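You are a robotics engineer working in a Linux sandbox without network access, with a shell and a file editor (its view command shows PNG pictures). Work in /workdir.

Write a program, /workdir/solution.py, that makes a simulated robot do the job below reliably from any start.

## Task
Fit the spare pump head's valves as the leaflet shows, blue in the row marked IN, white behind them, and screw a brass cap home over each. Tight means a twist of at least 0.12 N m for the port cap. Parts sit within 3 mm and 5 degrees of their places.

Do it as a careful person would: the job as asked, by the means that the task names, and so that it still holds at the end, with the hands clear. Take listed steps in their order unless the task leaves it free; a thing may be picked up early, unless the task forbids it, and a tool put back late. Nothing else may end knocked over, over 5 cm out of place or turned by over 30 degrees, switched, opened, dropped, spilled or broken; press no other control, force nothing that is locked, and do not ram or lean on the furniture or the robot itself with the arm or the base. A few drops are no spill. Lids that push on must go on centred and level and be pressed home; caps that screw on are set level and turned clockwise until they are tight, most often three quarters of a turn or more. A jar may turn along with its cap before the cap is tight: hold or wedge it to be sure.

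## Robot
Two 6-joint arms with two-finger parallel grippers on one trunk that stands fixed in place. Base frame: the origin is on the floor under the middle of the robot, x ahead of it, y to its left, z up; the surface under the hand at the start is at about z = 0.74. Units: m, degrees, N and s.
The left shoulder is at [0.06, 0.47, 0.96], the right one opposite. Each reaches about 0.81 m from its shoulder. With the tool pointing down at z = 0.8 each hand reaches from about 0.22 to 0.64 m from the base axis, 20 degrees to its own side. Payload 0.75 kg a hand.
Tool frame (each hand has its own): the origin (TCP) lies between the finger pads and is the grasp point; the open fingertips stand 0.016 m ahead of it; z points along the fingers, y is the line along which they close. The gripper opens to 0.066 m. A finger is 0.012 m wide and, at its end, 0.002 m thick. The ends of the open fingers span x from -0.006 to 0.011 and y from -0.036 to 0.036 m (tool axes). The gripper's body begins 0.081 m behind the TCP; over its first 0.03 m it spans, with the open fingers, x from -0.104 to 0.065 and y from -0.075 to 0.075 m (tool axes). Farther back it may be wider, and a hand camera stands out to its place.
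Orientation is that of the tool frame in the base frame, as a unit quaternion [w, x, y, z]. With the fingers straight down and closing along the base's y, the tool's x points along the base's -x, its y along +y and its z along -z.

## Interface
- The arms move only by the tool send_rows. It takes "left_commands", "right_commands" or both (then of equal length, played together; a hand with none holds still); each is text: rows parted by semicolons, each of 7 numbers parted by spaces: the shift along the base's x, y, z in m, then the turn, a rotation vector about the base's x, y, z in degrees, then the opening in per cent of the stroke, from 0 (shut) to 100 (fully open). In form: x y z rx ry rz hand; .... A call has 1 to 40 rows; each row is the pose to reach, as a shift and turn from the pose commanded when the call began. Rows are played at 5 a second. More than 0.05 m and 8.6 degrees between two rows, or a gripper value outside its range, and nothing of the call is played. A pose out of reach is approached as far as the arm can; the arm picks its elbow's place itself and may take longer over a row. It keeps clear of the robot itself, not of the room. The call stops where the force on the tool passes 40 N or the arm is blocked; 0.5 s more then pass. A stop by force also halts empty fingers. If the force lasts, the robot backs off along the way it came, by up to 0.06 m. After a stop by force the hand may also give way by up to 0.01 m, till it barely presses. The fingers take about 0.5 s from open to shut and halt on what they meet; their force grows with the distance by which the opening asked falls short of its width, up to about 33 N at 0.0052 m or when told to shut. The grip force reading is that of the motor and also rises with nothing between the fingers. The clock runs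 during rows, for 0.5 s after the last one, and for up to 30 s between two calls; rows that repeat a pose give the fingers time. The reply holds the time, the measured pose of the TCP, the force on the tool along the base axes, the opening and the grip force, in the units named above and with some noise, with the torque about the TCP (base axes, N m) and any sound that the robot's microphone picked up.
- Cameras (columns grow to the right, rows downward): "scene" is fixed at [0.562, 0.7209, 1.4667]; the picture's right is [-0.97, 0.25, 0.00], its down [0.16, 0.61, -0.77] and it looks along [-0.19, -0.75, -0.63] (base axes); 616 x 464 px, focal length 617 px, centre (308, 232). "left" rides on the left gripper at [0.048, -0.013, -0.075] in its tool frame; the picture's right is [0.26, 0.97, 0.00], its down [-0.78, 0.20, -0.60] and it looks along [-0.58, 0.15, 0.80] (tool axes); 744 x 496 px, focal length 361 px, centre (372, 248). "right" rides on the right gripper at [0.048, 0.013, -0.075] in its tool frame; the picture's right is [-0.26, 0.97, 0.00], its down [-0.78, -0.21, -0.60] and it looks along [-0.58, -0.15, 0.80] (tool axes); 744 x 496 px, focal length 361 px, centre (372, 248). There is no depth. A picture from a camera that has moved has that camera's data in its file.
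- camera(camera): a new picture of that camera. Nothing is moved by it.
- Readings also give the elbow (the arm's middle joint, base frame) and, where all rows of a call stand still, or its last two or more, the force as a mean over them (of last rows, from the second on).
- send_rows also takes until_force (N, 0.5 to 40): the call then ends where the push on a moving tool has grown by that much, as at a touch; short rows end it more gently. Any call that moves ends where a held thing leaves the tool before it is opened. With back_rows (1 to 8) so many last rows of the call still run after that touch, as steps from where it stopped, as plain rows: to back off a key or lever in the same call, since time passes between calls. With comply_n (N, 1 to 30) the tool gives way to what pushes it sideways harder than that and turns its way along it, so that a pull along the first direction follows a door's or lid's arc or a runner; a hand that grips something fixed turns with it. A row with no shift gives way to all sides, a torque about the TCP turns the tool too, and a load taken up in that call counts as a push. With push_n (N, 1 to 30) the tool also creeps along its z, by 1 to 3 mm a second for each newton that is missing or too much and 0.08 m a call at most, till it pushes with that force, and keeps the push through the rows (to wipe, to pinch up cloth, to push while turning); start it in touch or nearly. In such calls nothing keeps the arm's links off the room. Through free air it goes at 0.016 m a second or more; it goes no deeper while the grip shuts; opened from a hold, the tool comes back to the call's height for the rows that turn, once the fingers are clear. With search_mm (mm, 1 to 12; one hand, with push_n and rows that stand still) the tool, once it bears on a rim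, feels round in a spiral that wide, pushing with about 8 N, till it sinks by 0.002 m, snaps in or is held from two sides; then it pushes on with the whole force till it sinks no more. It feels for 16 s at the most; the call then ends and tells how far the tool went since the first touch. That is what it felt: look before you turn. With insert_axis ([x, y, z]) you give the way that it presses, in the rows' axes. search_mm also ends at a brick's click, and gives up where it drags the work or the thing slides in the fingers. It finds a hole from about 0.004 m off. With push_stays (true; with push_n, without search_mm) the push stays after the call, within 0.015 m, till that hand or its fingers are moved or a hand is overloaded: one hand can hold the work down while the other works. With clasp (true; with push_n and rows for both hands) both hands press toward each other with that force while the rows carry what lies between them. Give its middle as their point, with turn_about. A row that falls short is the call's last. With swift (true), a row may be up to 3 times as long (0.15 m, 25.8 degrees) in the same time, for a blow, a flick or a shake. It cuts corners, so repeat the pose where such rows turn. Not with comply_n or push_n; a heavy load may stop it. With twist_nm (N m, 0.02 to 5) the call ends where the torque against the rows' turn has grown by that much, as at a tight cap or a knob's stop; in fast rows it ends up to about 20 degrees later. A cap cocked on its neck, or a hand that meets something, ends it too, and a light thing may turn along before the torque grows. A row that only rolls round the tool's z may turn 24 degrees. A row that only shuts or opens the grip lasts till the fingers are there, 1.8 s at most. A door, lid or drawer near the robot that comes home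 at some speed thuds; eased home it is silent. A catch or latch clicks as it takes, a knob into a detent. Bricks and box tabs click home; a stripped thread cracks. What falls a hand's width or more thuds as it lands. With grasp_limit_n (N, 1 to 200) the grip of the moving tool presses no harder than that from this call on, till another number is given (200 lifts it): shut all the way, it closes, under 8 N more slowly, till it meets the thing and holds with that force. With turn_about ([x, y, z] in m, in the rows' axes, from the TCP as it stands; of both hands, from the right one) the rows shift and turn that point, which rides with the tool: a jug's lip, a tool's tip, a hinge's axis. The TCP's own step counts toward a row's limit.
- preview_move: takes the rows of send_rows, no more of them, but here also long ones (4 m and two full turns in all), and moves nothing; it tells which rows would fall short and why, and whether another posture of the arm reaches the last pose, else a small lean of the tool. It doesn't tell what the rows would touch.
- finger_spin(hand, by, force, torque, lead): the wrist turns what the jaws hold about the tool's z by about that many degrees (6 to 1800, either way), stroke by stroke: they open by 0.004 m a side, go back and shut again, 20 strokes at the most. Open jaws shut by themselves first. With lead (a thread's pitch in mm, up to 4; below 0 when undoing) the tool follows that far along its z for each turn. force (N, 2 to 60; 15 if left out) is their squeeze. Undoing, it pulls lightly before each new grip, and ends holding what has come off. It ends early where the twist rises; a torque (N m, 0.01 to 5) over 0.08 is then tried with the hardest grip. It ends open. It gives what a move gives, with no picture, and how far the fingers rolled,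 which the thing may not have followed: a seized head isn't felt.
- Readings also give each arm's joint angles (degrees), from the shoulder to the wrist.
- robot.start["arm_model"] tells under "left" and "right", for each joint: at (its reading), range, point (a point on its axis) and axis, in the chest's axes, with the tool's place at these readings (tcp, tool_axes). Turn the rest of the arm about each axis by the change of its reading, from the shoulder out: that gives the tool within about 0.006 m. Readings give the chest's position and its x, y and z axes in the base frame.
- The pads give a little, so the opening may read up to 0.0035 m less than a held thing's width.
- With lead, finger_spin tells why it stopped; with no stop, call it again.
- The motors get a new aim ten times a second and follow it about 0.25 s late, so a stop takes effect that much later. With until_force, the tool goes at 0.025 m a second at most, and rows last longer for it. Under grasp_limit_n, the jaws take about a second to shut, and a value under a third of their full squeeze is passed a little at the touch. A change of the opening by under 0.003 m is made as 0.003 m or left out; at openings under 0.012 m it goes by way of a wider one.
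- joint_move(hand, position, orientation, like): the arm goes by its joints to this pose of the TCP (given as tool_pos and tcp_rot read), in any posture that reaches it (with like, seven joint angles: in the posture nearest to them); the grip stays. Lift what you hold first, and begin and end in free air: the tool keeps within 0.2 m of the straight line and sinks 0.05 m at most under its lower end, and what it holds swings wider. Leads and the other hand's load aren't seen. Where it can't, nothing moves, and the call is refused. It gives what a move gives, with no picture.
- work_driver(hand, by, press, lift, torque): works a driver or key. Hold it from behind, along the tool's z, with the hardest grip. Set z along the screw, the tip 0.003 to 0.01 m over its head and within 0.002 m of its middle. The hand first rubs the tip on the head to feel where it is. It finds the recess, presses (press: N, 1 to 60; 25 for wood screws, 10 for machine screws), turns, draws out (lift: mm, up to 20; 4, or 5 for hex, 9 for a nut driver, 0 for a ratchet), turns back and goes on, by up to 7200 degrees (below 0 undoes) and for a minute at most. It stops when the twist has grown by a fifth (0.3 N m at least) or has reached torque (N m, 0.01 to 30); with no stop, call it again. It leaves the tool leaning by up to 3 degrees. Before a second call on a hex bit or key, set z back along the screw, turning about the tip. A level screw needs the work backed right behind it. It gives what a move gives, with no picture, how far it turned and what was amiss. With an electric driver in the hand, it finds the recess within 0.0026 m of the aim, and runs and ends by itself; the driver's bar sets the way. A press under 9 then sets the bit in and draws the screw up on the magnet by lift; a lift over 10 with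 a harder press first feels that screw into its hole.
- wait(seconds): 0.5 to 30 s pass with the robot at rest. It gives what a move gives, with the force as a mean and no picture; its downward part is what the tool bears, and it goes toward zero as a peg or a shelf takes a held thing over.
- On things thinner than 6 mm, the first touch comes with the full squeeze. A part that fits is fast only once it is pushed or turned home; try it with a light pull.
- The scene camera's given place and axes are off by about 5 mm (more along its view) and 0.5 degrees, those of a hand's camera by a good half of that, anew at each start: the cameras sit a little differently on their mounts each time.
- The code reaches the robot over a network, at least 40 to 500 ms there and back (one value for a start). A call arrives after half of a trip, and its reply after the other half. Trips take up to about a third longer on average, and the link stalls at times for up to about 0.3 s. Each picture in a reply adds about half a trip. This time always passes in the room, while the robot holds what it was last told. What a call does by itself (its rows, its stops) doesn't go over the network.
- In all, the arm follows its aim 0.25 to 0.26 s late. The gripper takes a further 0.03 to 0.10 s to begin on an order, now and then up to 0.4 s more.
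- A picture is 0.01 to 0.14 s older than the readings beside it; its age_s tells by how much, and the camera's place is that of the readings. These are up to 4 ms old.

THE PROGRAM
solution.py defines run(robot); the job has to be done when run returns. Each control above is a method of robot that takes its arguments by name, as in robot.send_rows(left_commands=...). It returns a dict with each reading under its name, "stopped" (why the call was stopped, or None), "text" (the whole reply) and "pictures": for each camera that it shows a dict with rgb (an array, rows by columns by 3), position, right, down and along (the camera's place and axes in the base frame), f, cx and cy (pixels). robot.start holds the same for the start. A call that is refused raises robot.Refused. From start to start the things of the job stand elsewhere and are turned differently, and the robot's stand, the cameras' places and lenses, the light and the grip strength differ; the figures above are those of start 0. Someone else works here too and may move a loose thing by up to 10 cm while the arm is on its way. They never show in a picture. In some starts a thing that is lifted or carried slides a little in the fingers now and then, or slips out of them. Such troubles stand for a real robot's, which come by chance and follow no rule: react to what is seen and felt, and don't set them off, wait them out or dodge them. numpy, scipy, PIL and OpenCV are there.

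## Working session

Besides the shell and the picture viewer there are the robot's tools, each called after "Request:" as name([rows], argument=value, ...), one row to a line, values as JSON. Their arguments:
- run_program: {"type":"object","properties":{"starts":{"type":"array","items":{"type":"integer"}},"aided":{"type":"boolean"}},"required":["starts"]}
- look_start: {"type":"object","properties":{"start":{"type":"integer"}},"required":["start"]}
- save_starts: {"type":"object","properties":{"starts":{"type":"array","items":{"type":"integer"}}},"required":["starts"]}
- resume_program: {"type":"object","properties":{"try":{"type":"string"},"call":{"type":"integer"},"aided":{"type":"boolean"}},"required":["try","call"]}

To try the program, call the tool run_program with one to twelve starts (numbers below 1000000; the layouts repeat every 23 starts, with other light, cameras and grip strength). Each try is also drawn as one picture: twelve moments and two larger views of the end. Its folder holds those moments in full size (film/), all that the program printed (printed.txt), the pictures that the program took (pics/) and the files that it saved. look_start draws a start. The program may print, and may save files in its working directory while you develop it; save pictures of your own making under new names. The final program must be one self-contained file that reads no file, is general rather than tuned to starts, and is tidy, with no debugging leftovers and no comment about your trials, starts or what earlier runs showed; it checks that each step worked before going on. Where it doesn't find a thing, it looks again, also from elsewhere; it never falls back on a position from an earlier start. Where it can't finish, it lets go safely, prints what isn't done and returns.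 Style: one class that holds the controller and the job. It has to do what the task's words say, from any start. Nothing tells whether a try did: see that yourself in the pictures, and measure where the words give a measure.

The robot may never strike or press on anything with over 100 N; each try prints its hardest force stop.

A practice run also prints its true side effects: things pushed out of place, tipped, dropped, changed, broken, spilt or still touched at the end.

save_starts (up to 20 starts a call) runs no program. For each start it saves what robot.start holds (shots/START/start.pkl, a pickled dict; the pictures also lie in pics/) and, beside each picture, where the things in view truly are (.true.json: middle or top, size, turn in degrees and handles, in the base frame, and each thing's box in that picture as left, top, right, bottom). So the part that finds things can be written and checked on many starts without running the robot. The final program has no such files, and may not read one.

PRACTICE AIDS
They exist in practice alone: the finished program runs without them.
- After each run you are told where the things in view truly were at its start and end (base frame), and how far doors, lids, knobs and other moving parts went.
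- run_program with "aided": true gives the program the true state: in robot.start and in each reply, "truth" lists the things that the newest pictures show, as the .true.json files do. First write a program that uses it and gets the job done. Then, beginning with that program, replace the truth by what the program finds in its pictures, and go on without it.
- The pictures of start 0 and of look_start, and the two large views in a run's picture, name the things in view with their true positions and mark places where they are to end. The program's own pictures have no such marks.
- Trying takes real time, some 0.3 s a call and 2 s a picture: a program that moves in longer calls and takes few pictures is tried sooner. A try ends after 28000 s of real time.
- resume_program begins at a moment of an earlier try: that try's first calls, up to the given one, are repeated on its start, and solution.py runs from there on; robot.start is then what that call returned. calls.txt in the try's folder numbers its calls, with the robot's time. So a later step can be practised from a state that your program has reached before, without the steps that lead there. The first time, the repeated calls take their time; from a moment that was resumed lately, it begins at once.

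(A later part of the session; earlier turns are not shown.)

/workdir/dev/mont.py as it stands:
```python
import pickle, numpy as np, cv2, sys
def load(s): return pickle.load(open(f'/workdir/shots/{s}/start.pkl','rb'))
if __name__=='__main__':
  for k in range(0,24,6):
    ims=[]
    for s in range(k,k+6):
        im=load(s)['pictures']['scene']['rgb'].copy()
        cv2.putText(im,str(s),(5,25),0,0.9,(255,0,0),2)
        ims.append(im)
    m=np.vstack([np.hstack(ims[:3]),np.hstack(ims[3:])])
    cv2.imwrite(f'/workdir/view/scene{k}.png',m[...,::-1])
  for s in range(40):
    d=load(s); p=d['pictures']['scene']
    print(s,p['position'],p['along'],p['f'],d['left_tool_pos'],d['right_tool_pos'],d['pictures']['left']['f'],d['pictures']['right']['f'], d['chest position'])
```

```bash
cd /workdir && sed -n 310,600p dev/p2_job.py
```

```text
        The errors are: six joint offsets, four joints' bending under weight, the tool's own offset, the head's
        shift and turn, and a remainder that holds only near the last sighting.
        """
        q = arm.q if q is None else q
        e = arm.errors if errors is None else errors
        bent = q + e[:6] + np.r_[0, e[6:10], 0] * self.levers(arm, q)
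        head = self.head @ frame((0, 0, e[19]), e[16:19])
        return inv(head) @ self.chain(arm, bent)[0] @ nudge(e[10:16] + e[20:26])

    def solve(self, arm, pose, q):
        """The motor readings near q that put the tool truly at a pose."""
        for _ in range(30):
            miss = twist_of(inv(self.true_pose(arm, q)) @ pose)
            if np.abs(miss).max() < 2e-5:
                return q
            jacobian = self.jacobian(arm, q + arm.errors[:6])
            step = np.linalg.solve(jacobian.T @ jacobian + 1e-6 * np.eye(6), jacobian.T @ miss)
            q = q + step / max(1, np.abs(step).max() / 0.3)
        raise Setback("a pose is out of reach")

    def read(self, arm):
        """Take over the last reply's readings; the tool's pose sharpens the rounded joint angles."""
        def reading(key):
            return np.array(self.reply[f"{arm.name}_{key}"], float)

        w, *vector = reading("tcp_rot")
        sine = np.linalg.norm(vector)
        arm.reading = frame(np.array(vector) * 2 * np.arctan2(sine, w) / sine, reading("tool_pos"))
        q = np.radians(reading("joint angles"))[JOINTS]
        weight = 1 / np.array([0.06 * RAD] * 3 + [0.06 * MM] * 3)
        jacobian = self.jacobian(arm, q) * weight[:, None]
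        miss = twist_of(inv(self.chain(arm, q)[0]) @ arm.reading) * weight
        arm.q = q + np.linalg.solve(jacobian.T @ jacobian + np.eye(6) / (0.03 * RAD) ** 2, jacobian.T @ miss)
        arm.width = float(reading("grip_width"))

    # ---- Moving

    def lead(self, arm, q, way):
        """How far each joint's aim has to lie beyond it to move it one way (1 or -1) or to hold it (0)."""
        lever = self.levers(arm, q)
        sag = np.array([0, 2.65, 1.15, 0, 1.0, 0]) * lever
        friction = np.array([0.16, 0.45, 0.25, 0.12, 0.27, 0.2]) + np.array([0, 1.37, 0.35, 0, 0, 0]) * np.abs(lever)
        return (way * friction - sag) * RAD + way * arm.leads[:6] + arm.leads[6:]

    def learn_leads(self, arm, q, way):
        """Correct the believed aim, friction and sag by how far from q a free move has ended."""
        jacobian = self.jacobian(arm, q)
        jacobian[3:] = arm.reading[:3, :3] @ jacobian[3:]
        slope, idle = np.hstack([np.eye(6), jacobian * way, jacobian]), jacobian * (way == 0) * RAD
        arm.lead_doubt[6:, 6:] += np.diag((0.1 * LEAD_SPREAD) ** 2)
        doubt = slope @ arm.lead_doubt @ slope.T + np.diag(REST_SPREAD ** 2) + idle @ idle.T
        miss = jacobian @ (q - arm.q)
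        doubt *= max(1, miss @ np.linalg.solve(doubt, miss) / 15)
        gain = arm.lead_doubt @ slope.T @ np.linalg.inv(doubt)
        change = gain @ miss
        arm.aim = frame(shift=-change[3:6]) @ arm.aim @ frame(-change[:3])
        arm.leads += change[6:]
        arm.lead_doubt -= gain @ slope @ arm.lead_doubt

    def send(self, arm, aims, opening, **options):
        """Set the jaws, then play commanded poses. Returns why the robot stopped, or None."""
        rows = [arm.aim] if opening != arm.opening or not aims else []
        rows += [pose for a, b in zip([arm.aim] + aims, aims) for pose in line(a, b, 0.048, 8.5)]
        arm.opening = opening
        for first in range(0, len(rows), 40):
            batch = rows[first:first + 40]
            numbers = [(*pose[:3, 3] - arm.aim[:3, 3], *twist_of(pose @ inv(arm.aim))[:3] / RAD, 100 * opening / WIDE)
                       for pose in batch]
            text = ";".join(" ".join(f"{number:.5f}" for number in row) for row in numbers)
            self.reply = self.robot.send_rows(**{f"{arm.name}_commands": text}, **options)
            self.read(arm)
            arm.aim = batch[-1]
            stop = self.reply["stopped"] or ("out of reach" if "out of reach" in self.reply["text"] else None)
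            if stop:
                arm.aim = self.chain(arm, arm.q + self.lead(arm, arm.q, 0))[0]
                arm.lead_doubt[:6, :6] += np.diag(AIM_SPREAD ** 2)
                return stop
        return None

    def follow(self, arm, poses, opening=None, touching=False, **options):
        """Take the tool through true poses, leading each joint by its friction and sag."""
        q, way, aims = arm.q, np.zeros(6), []
        for pose in poses:
            goal = self.solve(arm, pose, q)
            q, way = goal, np.sign(goal - q) * (np.abs(goal - q) > 0.02 * RAD)
            aims.append(self.chain(arm, q + self.lead(arm, q, way))[0])
        stop = self.send(arm, aims, arm.opening if opening is None else opening, **options)
        if not touching:
            if stop:
                raise Setback(f"the {arm.name} arm was stopped: {stop}")
            self.learn_leads(arm, q, way)
        return stop

    def move(self, arm, pose, pace=0.03, **options):
        return self.follow(arm, line(self.true_pose(arm), pose, pace), **options)

    def settle(self, arm, pose, across=1.2 * MM, upright=1.5 * MM):
        """Move to a pose, again and again until the fingertips rest close enough to it."""
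        for _ in range(6):
            miss = apply(self.true_pose(arm), TIP) - apply(pose, TIP)
            turn = np.linalg.norm(twist_of(inv(self.true_pose(arm)) @ pose)[:3])
            if np.hypot(*miss[:2]) < across and abs(miss[2]) < upright and turn < 1 * RAD:
                return
            self.move(arm, pose, 0.015)

    def grip(self, arm, opening, **options):
        self.send(arm, [], opening, **options)

    def travel(self, arm, point, heading, tilt, opening=None):
        """Rise clear of everything and cross over to a stance, by way of stances that the arm finds easy."""
        now = self.true_pose(arm)
        ends = []
        for place, turn, lean in (stance_of(now), (point, heading, tilt)):
            bearing = self.bearing(arm, place)
            ends.append(np.r_[place[:2], max(place[2], SAFE), bearing + wrap(turn - bearing), lean])
        span = ends[1] - ends[0]
        count = int(max(np.linalg.norm(span[:3]) / 0.029, np.linalg.norm(span[3:]) / 7)) + 2
        pulls, leans, turns = np.ix_(np.arange(0, 0.16, 0.025), np.arange(-24, 25, 3.0), np.arange(-30, 31, 3.0))
        detour = (pulls / 0.04) ** 2 + (turns ** 2 + leans ** 2) / 20 ** 2
        marks = [now, frame(shift=ends[0][:3] - apply(now, TIP)) @ now]
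        for *place, turn, lean in np.linspace(*ends, count)[1:-1]:
            places = place + pulls[..., None] * tool_axes(self.bearing(arm, place), 0)[0]
            cost = self.strain(arm, places, turn + turns, lean + leans) + detour
            i, j, k = np.unravel_index(cost.argmin(), cost.shape)
            marks.append(tool_pose(places[i, 0, 0], turn + turns[0, 0, k], lean + leans[0, j, 0]))
        marks += [tool_pose(ends[1][:3], heading, tilt), tool_pose(point, heading, tilt)]
        steps = [(a, b) for a, b in zip(marks, marks[1:]) if not np.allclose(a, b, atol=1e-4)]
        self.follow(arm, [pose for a, b in steps for pose in line(a, b)], opening)

    def park(self, arm):
        place = apply(inv(self.head), [0.28, 0.33 * arm.side, BENCH_HEIGHT + 0.3])
        self.travel(arm, place, -25 * arm.side - yaw_of(self.head), 0)

    def use(self, arm):
        """Give the bench to one arm and take the other out of its way."""
        if self.busy is not None and self.busy is not arm:
            self.park(self.busy)
        self.busy = arm
        for spot in SURVEY:
            if arm.sighted and arm.bench is not None:
                return
            self.gaze(arm, *spot)
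        raise Setback(f"the {arm.name} hand's camera does not find the pump head")

    # ---- Choosing stances

    def base_of(self, arm):
        """The base frame's pose in the head's frame, as this arm has found it."""
        return inv(self.head @ frame((0, 0, arm.errors[19]), arm.errors[16:19]))

    def bearing(self, arm, point):
        away = apply(self.head, point) - arm.points[1]
        return np.degrees(np.arctan2(away[1], away[0])) - yaw_of(self.head)

    def obstacles(self, point):
        """Everything on the bench but what is at the given point, as upright cylinders: x, y, radius and top."""
        tops = [self.filled[i].seat + self.filled[i].height if i in self.filled else RIM for i in range(6)]
        things = [(*port[:2], 19 * MM, RIM) for port in PORTS] + [(*p[:2], 13 * MM, top) for p, top in zip(PORTS, tops)]
        for part in self.parts:
            (x, y, z), margin = middle_of(part), 0 if part.ready else 4 * MM
            things.append((x, y, part.kind.radius + margin, z + part.kind.height / 2 + margin))
        for x, y in itertools.product((-MM, MM), repeat=2):
            things += [(74 * x, 25 * y, 14 * MM, 32 * MM), (24 * x, 8 * y, 15 * MM, 37 * MM),
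                       (85 * x, 57 * y, 8 * MM, 13 * MM)]
        things = np.array(things)
        distance = np.linalg.norm(things[:, :2] - point[:2], axis=1)
        return things[(distance > 12 * MM) & (distance < max(0.16, np.sort(distance)[3]))]

    def strain(self, arm, point, heading, tilt, opening=None):
        """How hard stances are for an arm; 1 is about the most that will do. With an opening, obstacles count."""
        base, axes = self.base_of(arm), tool_axes(heading, tilt)
        wrist = point + (WRIST - TIP) @ axes
        span = wrist - apply(base, arm.points[1])
        (upper, fore), reach = arm.links, np.linalg.norm(span, axis=-1)
        slope = np.arcsin(span[..., 2] / reach)
        upper_rise = slope + np.arccos(np.clip((upper ** 2 + reach ** 2 - fore ** 2) / (2 * upper * reach), -1, 1))
        fore_rise = slope - np.arccos(np.clip((fore ** 2 + reach ** 2 - upper ** 2) / (2 * fore * reach), -1, 1))
        turn, lean = np.radians(heading) - np.arctan2(span[..., 1], span[..., 0]), np.radians(tilt)
        ahead, aside, down = np.sin(lean) * np.cos(turn), np.sin(lean) * np.sin(turn), np.cos(lean)
        pitch = np.arccos(np.clip(ahead * np.cos(fore_rise) - down * np.sin(fore_rise), -1, 1))
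        roll = np.arctan2(np.abs(aside), ahead * np.sin(fore_rise) + down * np.cos(fore_rise))
        cost = (excess(reach, 0.555, 0.592) + excess(upper_rise / RAD, 18, 10.5) + excess(pitch / RAD, 35, 18)
                + excess(pitch / RAD, 100, 120) + excess(roll / RAD, 50, 100))
        shape = hand_points(WIDE if opening is None else opening)
        hand = point[..., None, :] + (shape - TIP) @ axes
        front = np.where(hand[..., 2] > 0.09, apply(inv(base), hand)[..., 0], 1).min(-1)
        front = np.minimum(front, apply(inv(base), wrist + 0.01 * axes[..., 2, :])[..., 0] - 0.042)
        cost += excess(front - ROBOT_FRONT, 0.025, 0.003)
        _, normal, distance = self.leaflet
        if normal is not None:
            gap = np.maximum(distance + 0.33 * hand[..., 2] - hand @ normal, hand[..., 2] - 0.28)
            cost += excess(gap.min(-1), 0.03, 0.008)
        if opening is not None:
            x, y, radius, top = self.obstacles(point).T
            gaps, low = hand[..., 2] + 0.2 * np.maximum(shape[:, 2] + 0.03, 0), hand[..., 2] < 0.07
            px, py, pz = hand[low].T
            things = np.maximum(np.hypot(px[:, None] - x, py[:, None] - y) - radius, pz[:, None] - top).min(-1)
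            clutter = np.maximum(self.clearance[cell_of(hand[low])], pz - CLUTTER_HEIGHT)
            gaps[low] = np.minimum(gaps[low], np.minimum(things, clutter))
            cost += excess(gaps.min(-1), 12 * MM, 2 * MM)
        return cost

    def reach_in(self, arm, point, heading, tilt, opening):
        """The strain of coming down to a point along the tool's axis."""
        above = self.strain(arm, backed_off(point, heading, tilt), heading, tilt)
        return self.strain(arm, point, heading, tilt, opening) + 0.5 * above

    def easiest(self, arm, point, cost_of):
        """For each tilt, the least cost at a point and the heading that has it."""
        headings = self.bearing(arm, point) + TURNS
        cost = cost_of(headings) + 0.1 * (TURNS / 90) ** 2
        return cost.min(1), headings[cost.argmin(1)]

    def pick_stances(self, arm, part):
        point = part.pose[:3, 3] + part.kind.hold * UP

        def cost_of(headings):
            off_flats = (part.kind is CAP) * wrap(headings - yaw_of(part.pose), 60)
            return self.reach_in(arm, point, headings, TILTS, part.kind.opening) + (off_flats / 15) ** 2
        return self.easiest(arm, point, cost_of)

    def place_stances(self, arm, kind, port):
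        """For a cap the heading is the middle of its strokes."""
        point = PORTS[port] + (kind.seat + kind.hold + 4 * MM * (kind is not CAP)) * UP
        turns = (-STROKE / 2, 0, STROKE / 2) if kind is CAP else (0,)
        return self.easiest(arm, point, lambda headings: np.max(
            [self.strain(arm, point, headings + turn, TILTS, kind.opening) for turn in turns], 0))

    def plan(self, kind, ports):
        """Pair the loose parts of a kind with the ports. Returns a transfer for each pair."""
        parts = [part for part in self.parts if part.kind is kind]
        costs, plans = np.full((len(ports), len(parts)), np.inf), {}
        for arm in self.arms:
            picks = [self.pick_stances(arm, part) for part in parts]
            places = [self.place_stances(arm, kind, port) for port in ports]
            for (i, place), (j, pick) in itertools.product(enumerate(places), enumerate(picks)):
                cost = place[0] + pick[0] + 0.2 * ((TILTS[:, 0] - 18) / 15) ** 2 + 0.4 * (arm is not self.arms[0])
                k = cost.argmin()
                if cost[k] < costs[i, j]:
                    costs[i, j] = cost[k]
                    plans[i, j] = SimpleNamespace(arm=arm, part=parts[j], port=ports[i], level=k, tilt=TILTS[k, 0],
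                                                  pick=pick[1][k], place=place[1][k], cost=cost[k])
        return [plans[pair] for pair in zip(*optimize.linear_sum_assignment(np.minimum(costs, 1e3) ** 2))]

    def free_spots(self, arm):
        """A few places on the bare bench that have room round them and are in easy reach."""
        room = ndimage.distance_transform_edt(np.pad(self.bare & self.ground, 1))[1:-1, 1:-1] * CELL
        for part in self.parts:
            room = np.minimum(room, np.linalg.norm((MAP - middle_of(part))[..., :2], axis=-1) - part.kind.radius)
        own, main = (np.linalg.norm((MAP - apply(self.base_of(each), each.points[1]))[..., :2], axis=-1)
                     for each in (arm, self.arms[0]))
        worth = np.minimum(room, 0.025 + room / 4) - 0.08 * np.abs(own - 0.47) - np.maximum(main - 0.6, 0)
        spots = []
        for _ in range(6):
            spots.append(MAP[np.unravel_index(worth.argmax(), worth.shape)])
            worth[np.linalg.norm(MAP - spots[-1], axis=-1) < 0.05] = -np.inf
        return [spot for spot in spots if room[cell_of(spot)] > 0.028] or spots[:1]

    def landings(self, arm, kind, pitches):
        """The best way to stand a part on the bench, for each pitch that it may have while the tool is upright.

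        A part that cannot be stood up in one go is left lying across the arm's reach, which suits the next go.
        Returns the costs and the stances.
        """
        spots = self.free_spots(arm)
        headings = np.array([self.bearing(arm, spot) + TURNS for spot in spots])
        strain = np.array([self.reach_in(arm, spot + (kind.waist - 2 * MM) * UP, turns, ALL_TILTS, kind.opening + SLACK)
                           for spot, turns in zip(spots, headings)])
        pitch = wrap(np.reshape(pitches, (-1, 1, 1, 1)) - ALL_TILTS)
        rest = np.digitize(np.abs(pitch), kind.tips)
        cost = (2 * strain + 0.1 * (TURNS / 90) ** 2 + (ALL_TILTS / 70) ** 2
                + ((np.abs(pitch) - np.take(kind.rests, rest)) / np.where(rest, 60, 25)) ** 2
                + (rest > 0) * (2.5 + 1.5 * rest + np.cos(TURNS * RAD) ** 2))
        cost = cost.reshape(len(pitch), -1)
        best = zip(*np.unravel_index(cost.argmin(1), strain.shape))
        return cost.min(1), [(spots[i], headings[i, k], ALL_TILTS[j, 0]) for i, j, k in best]

    def plan_shift(self, part):
        """The best way to take a part, however it lies, so as to stand it on a free spot."""
        return min((self.shift_with(arm, part) for arm in self.arms), key=lambda plan: plan.cost)

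    def shift_with(self, arm, part):
        kind, waist = part.kind, apply(part.pose, part.kind.waist * UP)
        headings = self.bearing(arm, waist) + TURNS
        backwards, aside, down = (tool_axes(headings, 0) @ part.pose[:3, 2]).T
        strain = self.reach_in(arm, waist - 2 * MM * UP, headings, ALL_TILTS, kind.opening + SLACK)
        pitches = np.round(np.arctan2(-backwards, -down) / RAD / 3) * 3 + ALL_TILTS
        choices = np.unique(pitches)
        cost = (2 * strain + (aside / (9 * RAD)) ** 2 + 0.1 * (TURNS / 90) ** 2 + (ALL_TILTS / 70) ** 2
                + self.landings(arm, kind, choices)[0][np.searchsorted(choices, pitches)])
```

```bash
cd /workdir && sed -n 600,865p dev/p2_job.py
```

```text
                + self.landings(arm, kind, choices)[0][np.searchsorted(choices, pitches)])
        i, j = np.unravel_index(cost.argmin(), cost.shape)
        return SimpleNamespace(arm=arm, heading=headings[j], tilt=ALL_TILTS[i, 0], strain=strain[i, j],
                               cost=cost[i, j] + 0.8 * (arm is not self.arms[0]))

    # ---- Looking

    def look(self, arm):
        """A picture from an arm's camera, placed in the head's frame."""
        view = make_view(self.robot.camera(camera=arm.name)["pictures"][arm.name])
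        hide_fingers(view, arm.mount, arm.width)
        view.pose = self.true_pose(arm) @ arm.mount
        return view

    @staticmethod
    def fit_mount(arm, picture):
        """Find how the hand's camera sits from the fingers' outline. Returns whether the outline fits well."""
        view, edges, spread = make_view(picture), finger_outline(arm.width), [0.15 * RAD] * 3 + [3 * MM] * 3
        fits = []
        for depth in np.array([-6, -3, 0, 3, 6]) * MM:
            fit = search_outline(view, lambda eye: edges, frame(shift=depth * UP) @ inv(arm.mount), spread, 40)
            fits.append(fit_outline(view, lambda eye: edges, inv(arm.mount), spread, fit.pose, (3, 2, 1, 1)))
        fit = max(fits, key=lambda fit: fit.score)
        if fit.share > 0.6:
            arm.mount = inv(fit.pose)
        return fit.share > 0.85

    def sight_head(self, arm, view):
        """Measure the head in a hand camera's picture and correct the arm's model and the view's pose by it."""
        def seen(errors):
            return inv(self.true_pose(arm, errors=errors) @ arm.mount)

        def outline(eye):
            return head_outline(eye, [port for port, kind in self.filled.items() if kind is CAP])

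        errors, doubt = np.r_[arm.errors[:20], np.zeros(6)], np.diag(MODEL_SPREAD ** 2)
        doubt[:20, :20] = arm.doubt[:20, :20]
        guess = seen(errors)
        slope = np.array([twist_of(inv(guess) @ seen(errors + e * 1e-5)) for e in np.eye(26)]).T / 1e-5
        spread = 2 * np.sqrt(np.diag(slope @ doubt @ slope.T)) + ([0.2 * RAD] * 3 + [1 * MM] * 3)
        if arm.sighted:
            fit = search_outline(view, outline, guess, spread, 16)
        else:
            rough = find_head(view, self.head @ inv(guess), self.head[2, 3]).pose
            fit = fit_outline(view, outline, rough @ standing(0 * UP, 180 * ((inv(guess) @ rough)[0, 0] < 0)), spread)
        if fit.share < 0.45 or fit.count < (100 if arm.sighted else 300):
            return False
        noise = np.linalg.inv(fit.info + np.eye(6)) + np.diag([0.03 * RAD] * 3 + [0.1 * MM] * 3) ** 2
        gain = doubt @ slope.T @ np.linalg.inv(slope @ doubt @ slope.T + noise)
        change = np.zeros(26)
        for _ in range(3):
            change = gain @ (twist_of(inv(seen(errors + change)) @ fit.pose) + slope @ change)
        arm.errors, arm.doubt, arm.sighted = errors + change, doubt - gain @ slope @ doubt, True
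        view.pose = inv(seen(arm.errors))
        return True

    def observe(self, arm):
        """A picture from an arm's camera, with the arm's model corrected by it where it shows the head."""
        view = self.look(arm)
        self.sight_head(arm, view)
        return view

    @staticmethod
    def measure(view, outline, pose, spread, reach, yaws=(0,)):
        """Fit a part near a pose. spread is in degrees and millimetres. The fit's pose is in the head's frame."""
        spread = np.array(spread) * ([RAD] * 3 + [MM] * 3)
        fit = max((search_outline(view, outline, inv(view.pose) @ pose @ standing(0 * UP, yaw), spread, reach)
                   for yaw in yaws), key=lambda fit: fit.score)
        fit.pose = view.pose @ fit.pose
        fit.found = fit.share > 0.5 and fit.count > 40
        return fit

    def measure_about(self, view, outline, pose, pivot, spread, reach):
        """Like measure, with the spread given in the frame of a pivot."""
        local = inv(pivot) @ pose
        fit = self.measure(view, reframed(outline, local), pivot, spread, reach)
        fit.pose = fit.pose @ local
        return fit

    def locate_head(self):
        """Find the head roughly with the scene camera, or else with a hand's camera."""
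        for arm in [None] + self.arms:
            view = make_view(self.robot.camera(camera="scene")["pictures"]["scene"]) if arm is None else self.look(arm)
            camera = view.pose if arm is None else self.head @ view.pose
            fit = find_head(view, camera, BENCH_HEIGHT)
            if fit.share > 0.45 and fit.count > 200:
                pose = camera @ fit.pose
                self.head = standing([*pose[:2, 3], BENCH_HEIGHT], yaw_of(pose) + 180 * (pose[:2, 1] @ pose[:2, 3] < 0))
                return
        raise Setback("the pump head is not to be seen")

    def before_leaflet(self, points):
        _, normal, distance = self.leaflet
        return normal is None or points @ normal < distance + 3 * MM

    def chart(self, view, bench):
        """Note where the bench is bare, where it is ground that parts may lie on, and how far any clutter is."""
        masks, shown = colour_masks(view, MAP, bench)
        shown &= ~behind_head(MAP, view.pose[:3, 3])
        self.seen = self.seen | shown
        self.bare = self.bare | morph(morph(masks[None] & shown, cv2.MORPH_CLOSE, CELL), cv2.MORPH_OPEN, 2 * CELL)
        self.ground = morph(self.bare | on_plate(MAP), cv2.MORPH_CLOSE, 20 * MM)
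        self.ground &= self.before_leaflet(MAP)
        clutter = morph(self.seen & ~self.ground & self.before_leaflet(MAP), cv2.MORPH_OPEN, 9 * MM)
        self.clearance = ndimage.distance_transform_edt(~clutter) * CELL

    def scan(self, view, bench):
        """Add the upright parts that a view shows to those known. Returns the patches that remain unexplained."""
        unexplained = []
        for score, kind, point in blobs(view, bench):
            known = [middle_of(part) for part in self.parts if part.kind is kind or not part.ready]
            if near(point, known, 14 * MM) or on_plate(point) or not self.before_leaflet(point):
                continue
            fit = self.measure(view, kind.outline, standing(point * [1, 1, 0]), [0.5, 0.5, 10, 6, 6, 1.5], 8,
                               (0, 20, 40) if kind is CAP else (0,))
            place = fit.pose[:3, 3]
            if behind_head(point[None], view.pose[:3, 3])[0] and self.filled or near(place, self.doubted, 12 * MM):
                fit.found = False
            if fit.found and looks_like(view, bench, kind, place):
                self.parts = [part for part in self.parts if not near(place, [middle_of(part)], 18 * MM)]
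                self.parts.append(SimpleNamespace(kind=kind, pose=standing(place, yaw_of(fit.pose)), ready=True))
            else:
                unexplained.append((score, kind, point))
        return unexplained

    def gaze(self, arm, along, across):
        """Look from well above at a spot that lies so far beyond and beside the head, as seen from the shoulder."""
        spot = apply(standing(0 * UP, self.bearing(arm, 0 * UP)), [along, across, 0])
        heading = self.bearing(arm, spot)
        points = spot - (GAZE - TIP) @ tool_axes(heading, TILTS[:, 0])
        k = (self.strain(arm, points, heading, TILTS[:, 0]) + 0.2 * (TILTS[:, 0] / 20) ** 2).argmin()
        self.travel(arm, points[k], heading, TILTS[k, 0], WIDE)
        view = self.observe(arm)
        if (bench := bench_colour(view)) is not None:
            arm.bench = bench
        return view

    def hover(self, point):
        """Bring a hand's camera close above a point. Returns the arm, or None where neither gets there."""
        stances = []
        for arm in self.arms:
            cost, headings = self.easiest(arm, point, lambda turns: self.strain(
                arm, backed_off(point, turns, TILTS), turns, TILTS) + 0.2 * (TILTS / 20) ** 2)
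            k = cost.argmin()
            stances.append((cost[k] + (arm is not self.busy), arm, headings[k], TILTS[k, 0]))
        cost, arm, heading, tilt = min(stances, key=lambda stance: stance[0])
        if cost > 4:
            return None
        self.use(arm)
        self.travel(arm, backed_off(point, heading, tilt), heading, tilt, WIDE)
        return arm

    def examine(self, arm, view, part):
        """Find out from a close view how a part lies. Forgets the part where it is not there."""
        kind, eye = part.kind, view.pose[:3, 3]
        fit = size_up(view, arm.bench, kind, middle_of(part))
        self.parts = [other for other in self.parts if other is not part]
        if fit.share < 0.38 or fit.cover < 0.15:
            self.doubted.append(middle_of(part))
            return False
        part.pose, low = fit.pose, surface(kind.body, fit.pose)[..., 2].min()
        if low < (4 * MM if on_plate(middle_of(part)) else 9 * MM):
            sight = middle_of(part) - eye
            part.pose, low = frame(shift=-sight * low / sight[2]) @ part.pose, 0
        part.ready = low == 0 and lean_of(part.pose) < 20
        if part.ready:
            part.pose = standing(middle_of(part) * [1, 1, 0], yaw_of(part.pose))
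        self.parts = [other for other in self.parts if not near(middle_of(part), [middle_of(other)], 12 * MM)] + [part]
        return True

    def follow_up(self, patches, visited):
        """Look closely at unexplained patches for as long as parts of their colour are missing."""
        for _, kind, point in sorted(patches, key=lambda patch: -patch[0]):
            taken = visited + [middle_of(part) for part in self.parts]
            if kind in self.missing() and self.ground[cell_of(point)] and not near(point, taken, 16 * MM):
                visited.append(point)
                if arm := self.hover(point):
                    part = SimpleNamespace(kind=kind, pose=standing(point - kind.height / 2 * UP), ready=False)
                    self.examine(arm, self.observe(arm), part)

    def missing(self):
        """The kinds of which fewer loose parts are known than are still needed."""
        return [kind for kind, ports in self.jobs_left() if sum(part.kind is kind for part in self.parts) < len(ports)]

    def row(self, kind):
        """The ports for a kind of part, in the order of work."""
        if kind is CAP:
            return [3, 4, 5, 0, 1, 2]
        return [0, 1, 2] if (kind is BLUE) == (self.vote > 0) else [3, 4, 5]

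    def survey(self):
        """Look the bench over, from one place after another, for the labels, the leaflet and the loose parts."""
        arm, patches, again = self.arms[0], [], len(self.first_views) == 3
        visited = list(self.doubted) if self.patience > PATIENCE - 4 else []
        self.parts = [part for part in self.parts if not part.ready]
        self.seen, self.bare = np.zeros((2, *MAP.shape[:2]), bool)
        for count, spot in enumerate(SURVEY):
            self.use(arm)
            view = self.gaze(arm, *np.add(spot, (count > 2) * 0.03 * wrap(PATIENCE - self.patience, 3)))
            if not self.filled:
                self.vote += label_vote(view)
            if count == len(self.first_views) < 3:
                self.first_views.append(view)
                self.leaflet = max(self.leaflet, leaflet_foot(view), key=lambda foot: foot[0])
            elif count < len(self.first_views):
                patches += blobs_on_head(view, self.first_views[count], arm.bench, self.filled)
            self.chart(view, arm.bench)
            patches += self.scan(view, arm.bench)
            if count >= 3 and again:
                self.follow_up(patches, visited)
            if count >= 2 and abs(self.vote) > 0.5 and not self.missing():
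                return
        if abs(self.vote) < 0.2:
            raise Setback("the labels IN and OUT cannot be read")

    def prepare(self):
        for arm in self.arms:
            self.park(arm)
            if not self.fit_mount(arm, self.robot.start["pictures"][arm.name]):
                self.fit_mount(arm, self.robot.camera(camera=arm.name)["pictures"][arm.name])
        self.locate_head()
        self.arms.sort(key=lambda arm: np.linalg.norm(arm.points[1] - self.head[:3, 3]))

    # ---- Taking parts and putting them down

    def refind(self, view, part, doubt, reach, yaws=(0,), height=1.0):
        """Look for an upright part where it should stand and note its place anew. Returns how well it fits."""
        fit = self.measure(view, part.kind.outline, part.pose, [0.5, 0.5, 8, doubt, doubt, height], reach,
                           yaws if part.kind is CAP else (0,))
        if fit.found:
            part.pose = standing(fit.pose[:3, 3], yaw_of(fit.pose))
        return fit.share * fit.found

    def take(self, arm, part):
        """Note that a part is in the jaws and how it sits there."""
        self.parts = [other for other in self.parts if other is not part]
        arm.load, arm.held = part, inv(self.true_pose(arm)) @ part.pose
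        arm.taken = (arm.width, arm.held)

    def fetch(self, plan):
        """Take an upright part from the bench."""
        arm, part, kind, tilt = plan.arm, plan.part, plan.part.kind, plan.tilt

        def grasp():
            part.pose[2, 3] = 0
            return part.pose[:3, 3] + kind.hold * UP

        self.use(arm)
        self.travel(arm, backed_off(grasp(), plan.pick, tilt), plan.pick, tilt, kind.opening)
        view = self.observe(arm)
        if self.refind(view, part, 6, 30, (0, 20, 40)) < 0.6 and not (self.examine(arm, view, part) and part.ready):
            raise Setback(f"a {kind.name} does not stand where it did")
        self.scan(view, arm.bench)
        heading = self.pick_stances(arm, part)[1][plan.level]
        if abs(heading - plan.pick) > 12:
            self.travel(arm, backed_off(grasp(), heading, tilt), heading, tilt)
        self.move(arm, tool_pose(grasp() + 3 * MM * UP, heading, tilt), 0.02)
        if not self.refind(self.observe(arm), part, 3, 16):
            raise Setback(f"a {kind.name} has moved")
        self.settle(arm, tool_pose(part.pose[:3, 3] + kind.hold * UP, heading, tilt), upright=1 * MM)
        self.grip(arm, 0, grasp_limit_n=200)
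        part.pose = standing(part.pose[:3, 3], heading)
        if abs(arm.width - kind.width) > 2.5 * MM or not self.refind(self.observe(arm), part, 3, 12, height=0.5):
            raise Setback(f"the jaws did not close squarely on a {kind.name}")
        self.take(arm, part)
```

```bash
cd /workdir && cat dev/wrap.py && cat dev/ev.sh && cat dev/e1.py
```

```text
"""debug wrapper around main.PumpHeadJob: logs to log.txt, saves views"""
import sys,pickle,time,traceback,os; sys.path.insert(0,'/workdir/dev')
import main
from main import *
np.set_printoptions(suppress=True,linewidth=220,formatter={'float':lambda x:'%.1f'%x})
def six(x): return np.r_[np.degrees(x[:3]),x[3:]*1000]
class Counting:
    def __init__(s,robot,n=0): s._r=robot; s.n=n; s.start=robot.start; s.Refused=robot.Refused
    def __getattr__(s,k):
        f=getattr(s._r,k)
        def g(**kw):
            if k=='send_rows' and (h:=s.__dict__.pop('hook',None)): kw={a:h(b) if a.endswith('commands') else b for a,b in kw.items()}
            s.n+=1; s.last=f(**kw); return s.last
        return g
LOG=open('log.txt','a',buffering=1)
class Dbg(PumpHeadJob):
    nv=0; keep=True
    def log(s,*a): print('%4.0f #%d'%(s.reply['t'],s.robot.n),*a,file=LOG)
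    def send(s,arm,aims,opening,**o):
        stop=super().send(arm,aims,opening,**o); r=s.reply
        odd=[l for l in r['text'].split('\n') if l.strip() and not l.startswith(('left','right','chest','t:'))]+[l for l in r['text'].split('\n') if l.startswith(('left hand','right hand'))]
        p,h,t=stance_of(s.true_pose(arm))
        s.log('  ',arm.name[0],sys._getframe(2).f_code.co_name if 0 else '',len(aims),'tip',p*1000,'h%.1f t%.1f w%.1f'%(h,t,arm.width*1000),'F',np.array(r[arm.name+'_contact_force']),'Tz',r[arm.name+'_ft_torque'][2],*(['STOP',stop] if stop else []),*odd)
        return stop
    def learn_leads(s,arm,q,way):
        m=s.jacobian(arm,q)@(arm.q-q); m[3:]=(inv(s.head)@arm.reading)[:3,:3]@m[3:]
        s.log('        miss',six(m),'q',np.degrees(q).round()); super().learn_leads(arm,q,way)
    def look(s,arm):
        v=super().look(arm); s.nv+=1; v.n=s.nv; v.items=[]; v.arm=arm.name; s.flush(); s.view=v; v.raw=v.pose.copy(); v.truth=s.robot.last.get('truth'); v.base=s.base_of(arm)
        s.log('  look',v.n); return v
    def flush(s):
        v=s.__dict__.pop('view',None)
        if v is None: return
        im=np.clip(v.rgb,0,255).astype('u1').copy()
        for outline,pose,col in v.items:
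            pose=inv(v.pose)@pose
            for u,w in in_picture(v,outline(inv(pose)[:3,3]),pose)[2]: cv2.circle(im,(int(round(u)),int(round(w))),1,col,-1)
        cv2.imwrite('v%03d.jpg'%v.n,im[...,::-1],[1,85])
        if s.keep: pickle.dump(dict(png=cv2.imencode('.png',v.rgb.astype('u1'))[1],hidden=cv2.imencode('.png',v.hidden)[1],pose=v.pose,f=v.f,centre=v.centre,head=s.head,arm=v.arm,truth=v.truth,base=v.base,filled={k:x.name for k,x in s.filled.items()}),open('v%03d.pkl'%v.n,'wb'))
    def sight_head(s,arm,view):
        old=s.true_pose(arm); ok=super().sight_head(arm,view)
        s.log('  sight',ok,'%.2f %d'%(LAST[0].share,LAST[0].count),six(np.r_[twist_of(s.true_pose(arm)@inv(old))[:3],(s.true_pose(arm)-old)[:3,3]]))
        capped=[p for p,k in s.filled.items() if k is CAP]
        view.items.append((lambda e:head_outline(e,capped),np.eye(4),(255,0,0) if ok else (90,0,0))); return ok
    def measure(s,view,outline,pose,*a,**k):
        f=super().measure(view,outline,pose,*a,**k)
        s.log('  fit',outline.__name__[:5],f.found,'%.2f %d'%(f.share,f.count),f.pose[:3,3]*1000,'yaw %.1f lean %.1f'%(yaw_of(f.pose),lean_of(f.pose)),'moved',six(twist_of(inv(pose)@f.pose)))
        if hasattr(view,'items'): view.items.append((outline,f.pose,(0,255,0) if f.found else (255,0,255)))
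        return f
    def transfer(s,kind,ports):
        s.checkpoint(kind.name+str(ports)); super().transfer(kind,ports)
    def fetch(s,p):
        s.log('PLAN',p.arm.name,p.part.kind.name,p.part.pose[:2,3]*1000,'port',p.port,'tilt',p.tilt,'pick %.0f place %.0f cost %.2f'%(p.pick,p.place,p.cost)); super().fetch(p)
    def attempt(s,step):
        def logged():
            try: step()
            except Exception as e: s.log('SETBACK',str(e).replace('; the commanded pose is now the measured one','')[-60:],'@','>'.join(dict.fromkeys(f.name for f in traceback.extract_tb(e.__traceback__)[2:]))); raise
        return super().attempt(logged)
    def examine(s,arm,view,part):
        ok=super().examine(arm,view,part); f=SIZED[0]
        s.log('EXAMINE',part.kind.name,ok,'%.2f %.2f'%(f.share,f.cover),middle_of(part)*1000,'lean %.0f low %.1f'%(lean_of(f.pose),surface(part.kind.body,f.pose)[...,2].min()*1000),part.ready)
        view.items.append((part.kind.fallen,f.pose,(0,255,255))); return ok
    def rescue(s,part):
        s.checkpoint('rescue'); super().rescue(part)
    def seize(s,part,p):
        s.log('SEIZE',p.arm.name,part.kind.name,'h%.0f t%.0f strain %.1f cost %.1f'%(p.heading-s.bearing(p.arm,middle_of(part)),p.tilt,p.strain,p.cost)); super().seize(part,p)
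    def set_down(s,arm):
        part=arm.load; super().set_down(arm); s.log('SETDOWN',middle_of(part)*1000,'lean %.0f'%lean_of(part.pose))
    def survey(s):
        s.checkpoint('survey'); super().survey(); s.log('SURVEYED',len(s.parts),[k.name for k in s.missing()])
    def solve(s,arm,pose,q):
        try: return super().solve(arm,pose,q)
        except Setback:
            p,h,t=stance_of(pose); s.log('NOSOLVE',arm.name,p*1000,'h%.0f t%.0f'%(h-s.bearing(arm,p),t),'q',np.degrees(q).round(),'strain %.1f'%s.strain(arm,p,np.array([h]),np.array([t]))[0]); raise
    def run(s):
        try: super().run()
        finally: s.flush(); s.log('END',len(s.tight))
    def checkpoint(s,tag):
        d={k:v for k,v in s.__dict__.items() if k not in('robot','view')}
        d['first_views']=[SimpleNamespace(log=v.log.astype('f2'),hidden=v.hidden,pose=v.pose,f=v.f,centre=v.centre) for v in s.first_views] if tag in('survey','rescue') else []; pickle.dump((d,s.robot.n),open('ck_%d.pkl'%s.robot.n,'wb')); s.log('CHECKPOINT',tag)
LAST=[None]
for name in ('search_outline','fit_outline'):
    def hook(f=getattr(main,name)):
        def g(*a,**k): LAST[0]=f(*a,**k); return LAST[0]
        return g
    setattr(main,name,hook())
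SIZED=[None]
def _size(*a,f=main.size_up): SIZED[0]=f(*a); return SIZED[0]
main.size_up=_size
class Quick(Dbg):
    def screw(s,plan):
        arm=plan.arm; s.grip(arm,CAP.opening); s.measure_cap(arm,plan,np.linspace(CAP.seat, CAP_RESTS, 3)); s.tight.add(plan.port); s.patience=PATIENCE
class Dropper(Quick):
    """practice only: lets parts fall on the way, to try the recovery"""
    drops=(0,2,4,6,8,12)
    def raise_over(s,arm,base,heading):
        n=len(s.filled)+len(s.tight); n=len(s.filled) if len(s.filled)<6 else 6+2*len(s.tight); done=s.__dict__.setdefault('done',set())
        if n in s.drops and n not in done:
            done.add(n); pc=100*(arm.width+7*MM)/WIDE
            def hook(text):
                rows=[r.split() for r in text.split(';')]; k=np.random.default_rng().integers(2,max(3,len(rows)-2))
                for r in rows[k:]: r[6]='%.1f'%pc
                s.log('DROP',arm.load.kind.name,k,len(rows)); return ';'.join(' '.join(r) for r in rows)
            s.robot.hook=hook; s.travel(arm,*stance_of(s.carrying(arm,base+25*MM*UP,heading))); raise Setback('practice drop')
        super().raise_over(arm,base,heading)
def restore(robot,path,cls=Dbg):
    d,n=pickle.load(open('/workdir/runs/'+path,'rb')); c=cls.__new__(cls); c.__dict__.update(d); c.robot=Counting(robot,n)
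    kinds={k.name:k for k in (BLUE,WHITE,CAP)}
    for p in c.parts+([c.pending.part] if c.pending else []): p.kind=kinds[p.kind.name]
    for v in c.first_views: v.log=v.log.astype('f4')
    c.filled={p:kinds[k.name] for p,k in c.filled.items()}
    return c
def loadv(f):
    d=pickle.load(open(f,'rb')); p=d['pose']
    v=make_view(dict(rgb=cv2.imdecode(d['png'],1),right=p[:3,0],down=p[:3,1],along=p[:3,2],position=p[:3,3],f=d['f'],cx=d['centre'][0]+.5,cy=d['centre'][1]+.5))
    v.hidden=cv2.imdecode(d['hidden'],0); v.d=d; return v
#!/bin/bash
# ev.sh run : key events per start
for d in /workdir/runs/$1_start*; do echo "== $(basename $d)"; grep -E "${2:-DROP|SETBACK|EXAMINE|SEIZE|SETDOWN|SURVEYED|END}" $d/log.txt | cut -c1-${3:-130}; done
import sys; sys.path.insert(0,'/workdir/dev')
from plan_test2 import *
run='027_start61'; j=job(run); j.seen,j.bare=np.zeros((2,*MAP.shape[:2]),bool); T=np.array([.1887,-.0741,.01]); ims=[]
for n in range(90,115):
    v=loadv(f'runs/{run}/v{n:03d}.pkl')
    if v.pose[2,3]<.22: continue
    b=bench_colour(v); b=b if b is not None else last; last=b
    j.chart(v,b); uv=project(v,apply(inv(v.pose),T)); ok=colours_at(v,T[None,None])[1][0,0]
    print(n,uv.round(),ok,[(round(float(s),2),k.name) for s,k,p in blobs(v,b) if near(p,[T],.02)],'ground',j.ground[cell_of(T)])
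    if ok:
        im=cv2.getRectSubPix(v.rgb,(100,100),tuple(map(float,uv))); ims.append(cv2.resize(im,None,fx=2,fy=2)[...,::-1])
m=np.zeros(MAP.shape,'u1'); m[j.ground]=(0,90,0); m[j.bare&j.ground]=(0,200,0); m[j.clearance==0]=(0,0,255); cv2.circle(m,tuple(int(x) for x in cell_of(T)[::-1]),4,(255,255,255),1)
cv2.imwrite('view/a.png',np.hstack(ims[:4]+[cv2.resize(m[::-1],(236,200))]))
```

```bash
cd /workdir && grep -n "^def \|^[A-Z_, ]* = " dev/p1_vision.py && for f in behind silhouette close_up hide_fingers make_view surface colours_at; do awk -v f="def $f(" 'index($0,f)==1{p=1;print;next} /^def |^[A-Z]/{p=0} p' dev/p1_vision.py; done; cat dev/plan_test2.py | head -20
```

```text
15:MM, RAD = 0.001, np.pi / 180
16:UP = np.array([0.0, 0, 1])
18:BENCH_HEIGHT = 0.74
19:RIM = 40 * MM
20:PLATE = np.array([97, 69]) * MM
21:PORTS = np.array([[x, y, 0] for y in (-25, 25) for x in (-48, 0, 48)]) * MM
22:VALVE_BODY = ((9.7, 0.2, 3), (10, 6, 9.6), (7.45, 9.7, 25))
23:CAP_BODY = ((10.4, 0.5, 6.3), (15, 7, 8.8), (11, 9, 21.7))
26:def frame(turn=(0, 0, 0), shift=(0, 0, 0)):
34:def nudge(x):
38:def twist_of(pose):
48:def inv(pose):
55:def apply(pose, points):
59:def make_view(picture):
68:def project(view, points):
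72:def sample(image, uv):
77:def masked_mean(image, mask):
81:def circle(radius, z, count=40, centre=(0, 0)):
88:def segment(a, b, count):
94:def polygon(corners, count):
98:def facing(edges, eye):
103:def behind(edges, eye, centre, radius, low, high):
114:def rectangle(x, y0, y1, z):
118:def head_outline(eye, capped=()):
133:def near_side(eye, radius, z, count):
138:def flanks(eye, radius, low, high, count):
145:def hexagon(eye):
155:def cap_outline(eye):
162:def valve_outline(eye):
171:def cylinders(eye, body):
179:def unhidden(edges, eye, body):
185:def fallen_cap_outline(eye):
190:def fallen_valve_outline(eye):
195:def reframed(outline, pose):
203:def surface(body, pose):
209:def silhouette(view, body, pose):
218:def close_up(view, point, half, cell):
228:def in_picture(view, edges, pose):
240:def edge_peaks(view, uv, normal, reach):
253:def fit_outline(view, outline, guess, spread, start=None, blurs=(2.5, 2, 1.5, 1, 0.8, 0.8)):
281:def oriented_edges(grey, blur=1.0):
295:def direction_bin(normal):
299:def find_head(view, camera, table):
324:def search_outline(view, outline, guess, spread, reach, tries=3):
342:def finger_outline(width):
350:def hide_fingers(view, mount, width):
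360:def in_port(outline, base):
370:def colours_at(view, points):
378:def level_grid(xs, ys, z):
383:def label_vote(view):
400:def leaflet_foot(view):
def behind(edges, eye, centre, radius, low, high):
    """Which samples an upright cylinder hides from the eye."""
    start, way = edges[:, :3], eye - edges[:, :3]
    rise = np.where(np.abs(way[:, 2]) < 1e-9, 1e-9, way[:, 2])
    first, last = np.sort([(low - start[:, 2]) / rise, (high - start[:, 2]) / rise], axis=0)
    first, last = np.maximum(first, 0), np.minimum(last, 1)
    offset = np.asarray(centre)[:2] - start[:, :2]
    nearest = np.clip((offset * way[:, :2]).sum(1) / ((way[:, :2] ** 2).sum(1) + 1e-12), first, last)
    return (last > first) & (np.linalg.norm(way[:, :2] * nearest[:, None] - offset, axis=1) < radius)


def silhouette(view, body, pose):
    """The pixels that show a part's own colour; a valve's foot has another."""
    mask = np.zeros(view.hidden.shape, np.float32)
    far_to_near = list(zip(body, surface(body, pose)))[::1 if inv(pose)[2, 3] > 0 else -1]
    for (_, _, high), points in far_to_near:
        cv2.fillConvexPoly(mask, cv2.convexHull(np.round(project(view, points)).astype(np.int32)), float(high > 4))
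    return mask


def close_up(view, point, half, cell):
    """The part of a view round a point of the head's frame, scaled so that a pixel is one cell wide there."""
    local = apply(inv(view.pose), point)
    f = local[2] / cell
    grid = np.dstack(np.meshgrid(*[np.arange(-half, half + 1)] * 2)) * view.f / f + project(view, local)
    outside = ((grid < 0) | (grid > np.array(view.hidden.shape[::-1]) - 1)).any(2)
    return SimpleNamespace(log=sample(view.log, grid), hidden=sample(view.hidden, grid) | outside, f=f,
                           centre=half - local[:2] / local[2] * f)


def hide_fingers(view, mount, width):
    """Mark the part of a hand camera's picture that the fingers cover."""
    hull = np.array([[-1.8, -0.1, 15.5], [7.85, -0.1, 15.5], [7.85, 2.5, 15.5], [-29, 7.4, -61], [17.5, 22.5, -32],
                     [27, 5, -45], [31, 5, -58], [31, 25, -58], [27, 25, -45], [-20, 40, -61]]) * MM
    for side in (-1, 1):
        uv = project(view, apply(inv(mount), (hull + [0, width / 2, 0]) * [1, side, 1]))
        cv2.fillConvexPoly(view.hidden, cv2.convexHull(np.round(uv).astype(np.int32)), 1)
    view.hidden = cv2.dilate(view.hidden, np.ones((9, 9)))


def make_view(picture):
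    rgb = picture["rgb"].astype(np.float32)
    pose = np.eye(4)
    pose[:3] = np.array([picture[k] for k in ("right", "down", "along", "position")]).T
    return SimpleNamespace(rgb=rgb, log=np.log(cv2.GaussianBlur(rgb, (0, 0), 0.7) + 25), pose=pose, f=picture["f"],
                           centre=np.array([picture["cx"], picture["cy"]]) - 0.5,
                           hidden=np.zeros(rgb.shape[:2], np.uint8))


def surface(body, pose):
    """Points round the ends of each of a body's cylinders."""
    return np.array([apply(pose, np.vstack([circle(radius * MM, z * MM, 16)[:, :3] for z in ends]))
                     for radius, *ends in body])


def colours_at(view, points):
    """Logarithmic colours at a grid of points in the head's frame, and which of them the picture shows."""
    local = apply(inv(view.pose), points)
    uv = project(view, local)
    shown = (local[..., 2] > 0.02) & ((uv > 1) & (uv < np.array(view.hidden.shape[::-1]) - 2)).all(-1)
    return sample(view.log, uv), shown & (sample(view.hidden, uv) == 0)


"""offline: charts from real survey views, nominal plan costs, and simulated rescues of random fallen parts"""
from td import *
from mont import load; from truth import things
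import time
def job(run):
    s=int(run.split('start')[1])%23; j=PumpHeadJob(SimpleNamespace(start=load(s)))
    V=[loadv(f'runs/{run}/v{n:03d}.pkl') for n in (2,3,4)]; j.head=V[0].d['head']
    j.arms.sort(key=lambda a:np.linalg.norm(a.points[1]-j.head[:3,3]))
    for v in V:
        j.leaflet=max(j.leaflet,leaflet_foot(v),key=lambda f:f[0]); j.vote+=label_vote(v); b=bench_colour(v); j.chart(v,b); j.scan(v,b)
    return j
if __name__=='__main__':
  ims=[]; rng=np.random.default_rng(1)
  for run in ['019_start4','019_start6','019_start9','019_start13','019_start19','018_start18','019_start11','019_start14']:
    j=job(run); m=np.zeros(MAP.shape,'u1'); m[j.ground]=(0,90,0); m[j.bare&j.ground]=(0,200,0); m[j.clearance==0]=(0,0,255)
    for p in j.free_spots(j.arms[0]): cv2.circle(m,tuple(int(x) for x in cell_of(p)[::-1]),4,(255,255,255),-1)
    ims.append(m[::-1].copy()); print(run,len(j.parts),j.missing() and 'MISSING',' '.join('%.1f'%p.cost for k,ports in j.jobs_left() for p in j.plan(k,ports)))
    for trial in range(7):
        part=j.parts[rng.integers(len(j.parts))]; old=part.pose; k=part.kind; lean=rng.choice(k.rests[1:]); az=rng.uniform(-180,180); at=old[:3,3]; out=[]; t0=time.time()
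        for stage in range(5):
```

```bash
cd /workdir && for s in 57 59 56; do echo == $s; grep -E -B2 "EXAMINE" runs/027_start$s/log.txt | grep -E "look|EXAMINE" | cut -c1-110 | tail -24; done
```

```text
== 57
  70 #39   look 16
  70 #39 EXAMINE blue valve True 0.62 0.42 [-114.5 22.9 9.3] lean 98 low 1.6 False
  74 #41   look 17
  74 #41 EXAMINE cap False 0.18 0.70 [-420.0 104.0 14.0] lean 113 low -1.3 False
  78 #43   look 18
  78 #43 EXAMINE cap False 0.25 0.83 [-286.5 -170.5 14.0] lean 7 low 4.8 False
  81 #45   look 19
  81 #45 EXAMINE cap False 0.19 1.02 [-367.5 -221.5 14.0] lean 46 low 7.3 False
  85 #47   look 20
  85 #47 EXAMINE cap False 0.22 0.99 [-366.0 30.5 14.0] lean 51 low 4.2 False
 117 #65   look 29
 117 #65 EXAMINE blue valve True 0.63 0.67 [-114.3 22.9 9.3] lean 99 low -0.4 False
 144 #79   look 34
 144 #79 EXAMINE blue valve True 0.66 0.86 [-224.7 -206.6 9.5] lean 101 low 3.8 False
 171 #94   look 39
 171 #94 EXAMINE blue valve True 0.67 1.09 [-188.7 -172.1 13.0] lean 2 low -0.9 True
 259 #151   look 60
 259 #151 EXAMINE cap False 0.22 0.69 [-364.5 -41.5 14.0] lean 99 low -0.8 False
 264 #153   look 61
 264 #153 EXAMINE blue valve False 0.77 -0.04 [-174.0 -116.5 14.0] lean 166 low -1.6 False
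 317 #181   look 74
 317 #181 EXAMINE blue valve False 0.67 0.05 [-172.5 -116.5 14.0] lean 174 low -0.7 False
 375 #209   look 87
 375 #209 EXAMINE blue valve False 0.74 -0.02 [-172.5 -118.0 14.0] lean 166 low -0.4 False
== 59
 561 #284   look 105
 561 #284 EXAMINE white valve False 0.20 -0.09 [-55.5 75.5 14.0] lean 133 low -4.6 False
 567 #286   look 106
 567 #286 EXAMINE white valve False 0.32 0.57 [-4.5 75.5 14.0] lean 40 low -9.9 False
 574 #288   look 107
 574 #288 EXAMINE white valve True 0.40 1.33 [45.0 46.0 21.0] lean 25 low 5.3 False
 580 #290   look 108
 580 #290 EXAMINE white valve True 0.47 0.95 [47.4 34.0 34.8] lean 47 low 19.0 False
 608 #304   look 113
 608 #304 EXAMINE white valve True 0.66 0.55 [120.3 -206.8 9.3] lean 99 low 3.4 False
 637 #318   look 118
 637 #318 EXAMINE white valve True 0.77 1.12 [-256.9 -231.9 13.0] lean 1 low -1.1 True
 817 #410 EXAMINE cap True 0.61 0.90 [-97.2 -147.4 13.8] lean 109 low -0.4 False
 839 #420   look 152
 839 #420 EXAMINE cap True 0.58 0.91 [-97.6 -145.8 13.6] lean 107 low 0.2 False
 867 #434   look 157
 867 #434 EXAMINE cap True 0.60 0.80 [-213.1 -182.4 13.6] lean 106 low -4.1 False
 898 #448   look 162
 898 #448 EXAMINE cap True 0.77 0.99 [79.3 -120.9 11.0] lean 2 low -2.3 True
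 935 #465 EXAMINE cap True 0.59 0.97 [172.1 -80.7 14.0] lean 111 low -2.4 False
 965 #478   look 173
 965 #478 EXAMINE cap True 0.61 1.01 [171.5 -82.6 13.8] lean 105 low -1.5 False
1002 #493   look 178
1002 #493 EXAMINE cap True 0.73 0.98 [125.2 -80.6 11.0] lean 2 low -1.5 True
== 56
 840 #444   look 174
 840 #444 EXAMINE white valve False 0.25 2.17 [49.5 69.5 14.0] lean 57 low 22.9 False
 851 #447   look 175
 851 #447 EXAMINE white valve False 0.29 1.18 [153.0 188.0 14.0] lean 17 low 6.3 False
 860 #450   look 176
 860 #450 EXAMINE white valve False 0.19 1.40 [-238.5 182.0 14.0] lean 7 low 5.6 False
 863 #452   look 177
 863 #452 EXAMINE cap False 0.24 0.98 [-370.5 20.0 14.0] lean 66 low 4.1 False
 869 #454   look 178
 869 #454 EXAMINE white valve False 0.22 1.22 [207.0 48.5 14.0] lean 80 low 7.1 False
 871 #456   look 179
 871 #456 EXAMINE white valve False 0.17 1.01 [204.0 -46.0 14.0] lean 96 low 5.5 False
 880 #462   look 182
 880 #462 EXAMINE white valve False 0.34 -0.01 [126.0 -163.0 14.0] lean 173 low -7.6 False
 892 #468   look 185
 892 #468 EXAMINE cap False 0.15 1.05 [-385.5 3.5 14.0] lean 62 low 3.6 False
 901 #472   look 187
 901 #472 EXAMINE cap False 0.20 0.98 [-369.0 -209.5 14.0] lean 55 low 5.0 False
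 914 #478   look 190
 914 #478 EXAMINE white valve False 0.34 0.77 [210.0 -130.0 14.0] lean 97 low -0.3 False
 924 #482   look 192
 924 #482 EXAMINE white valve False 0.23 1.46 [-219.0 -16.0 14.0] lean 90 low -8.7 False
 928 #484   look 193
 928 #484 EXAMINE white valve False 0.17 1.77 [-55.5 75.5 14.0] lean 123 low 24.5 False
```

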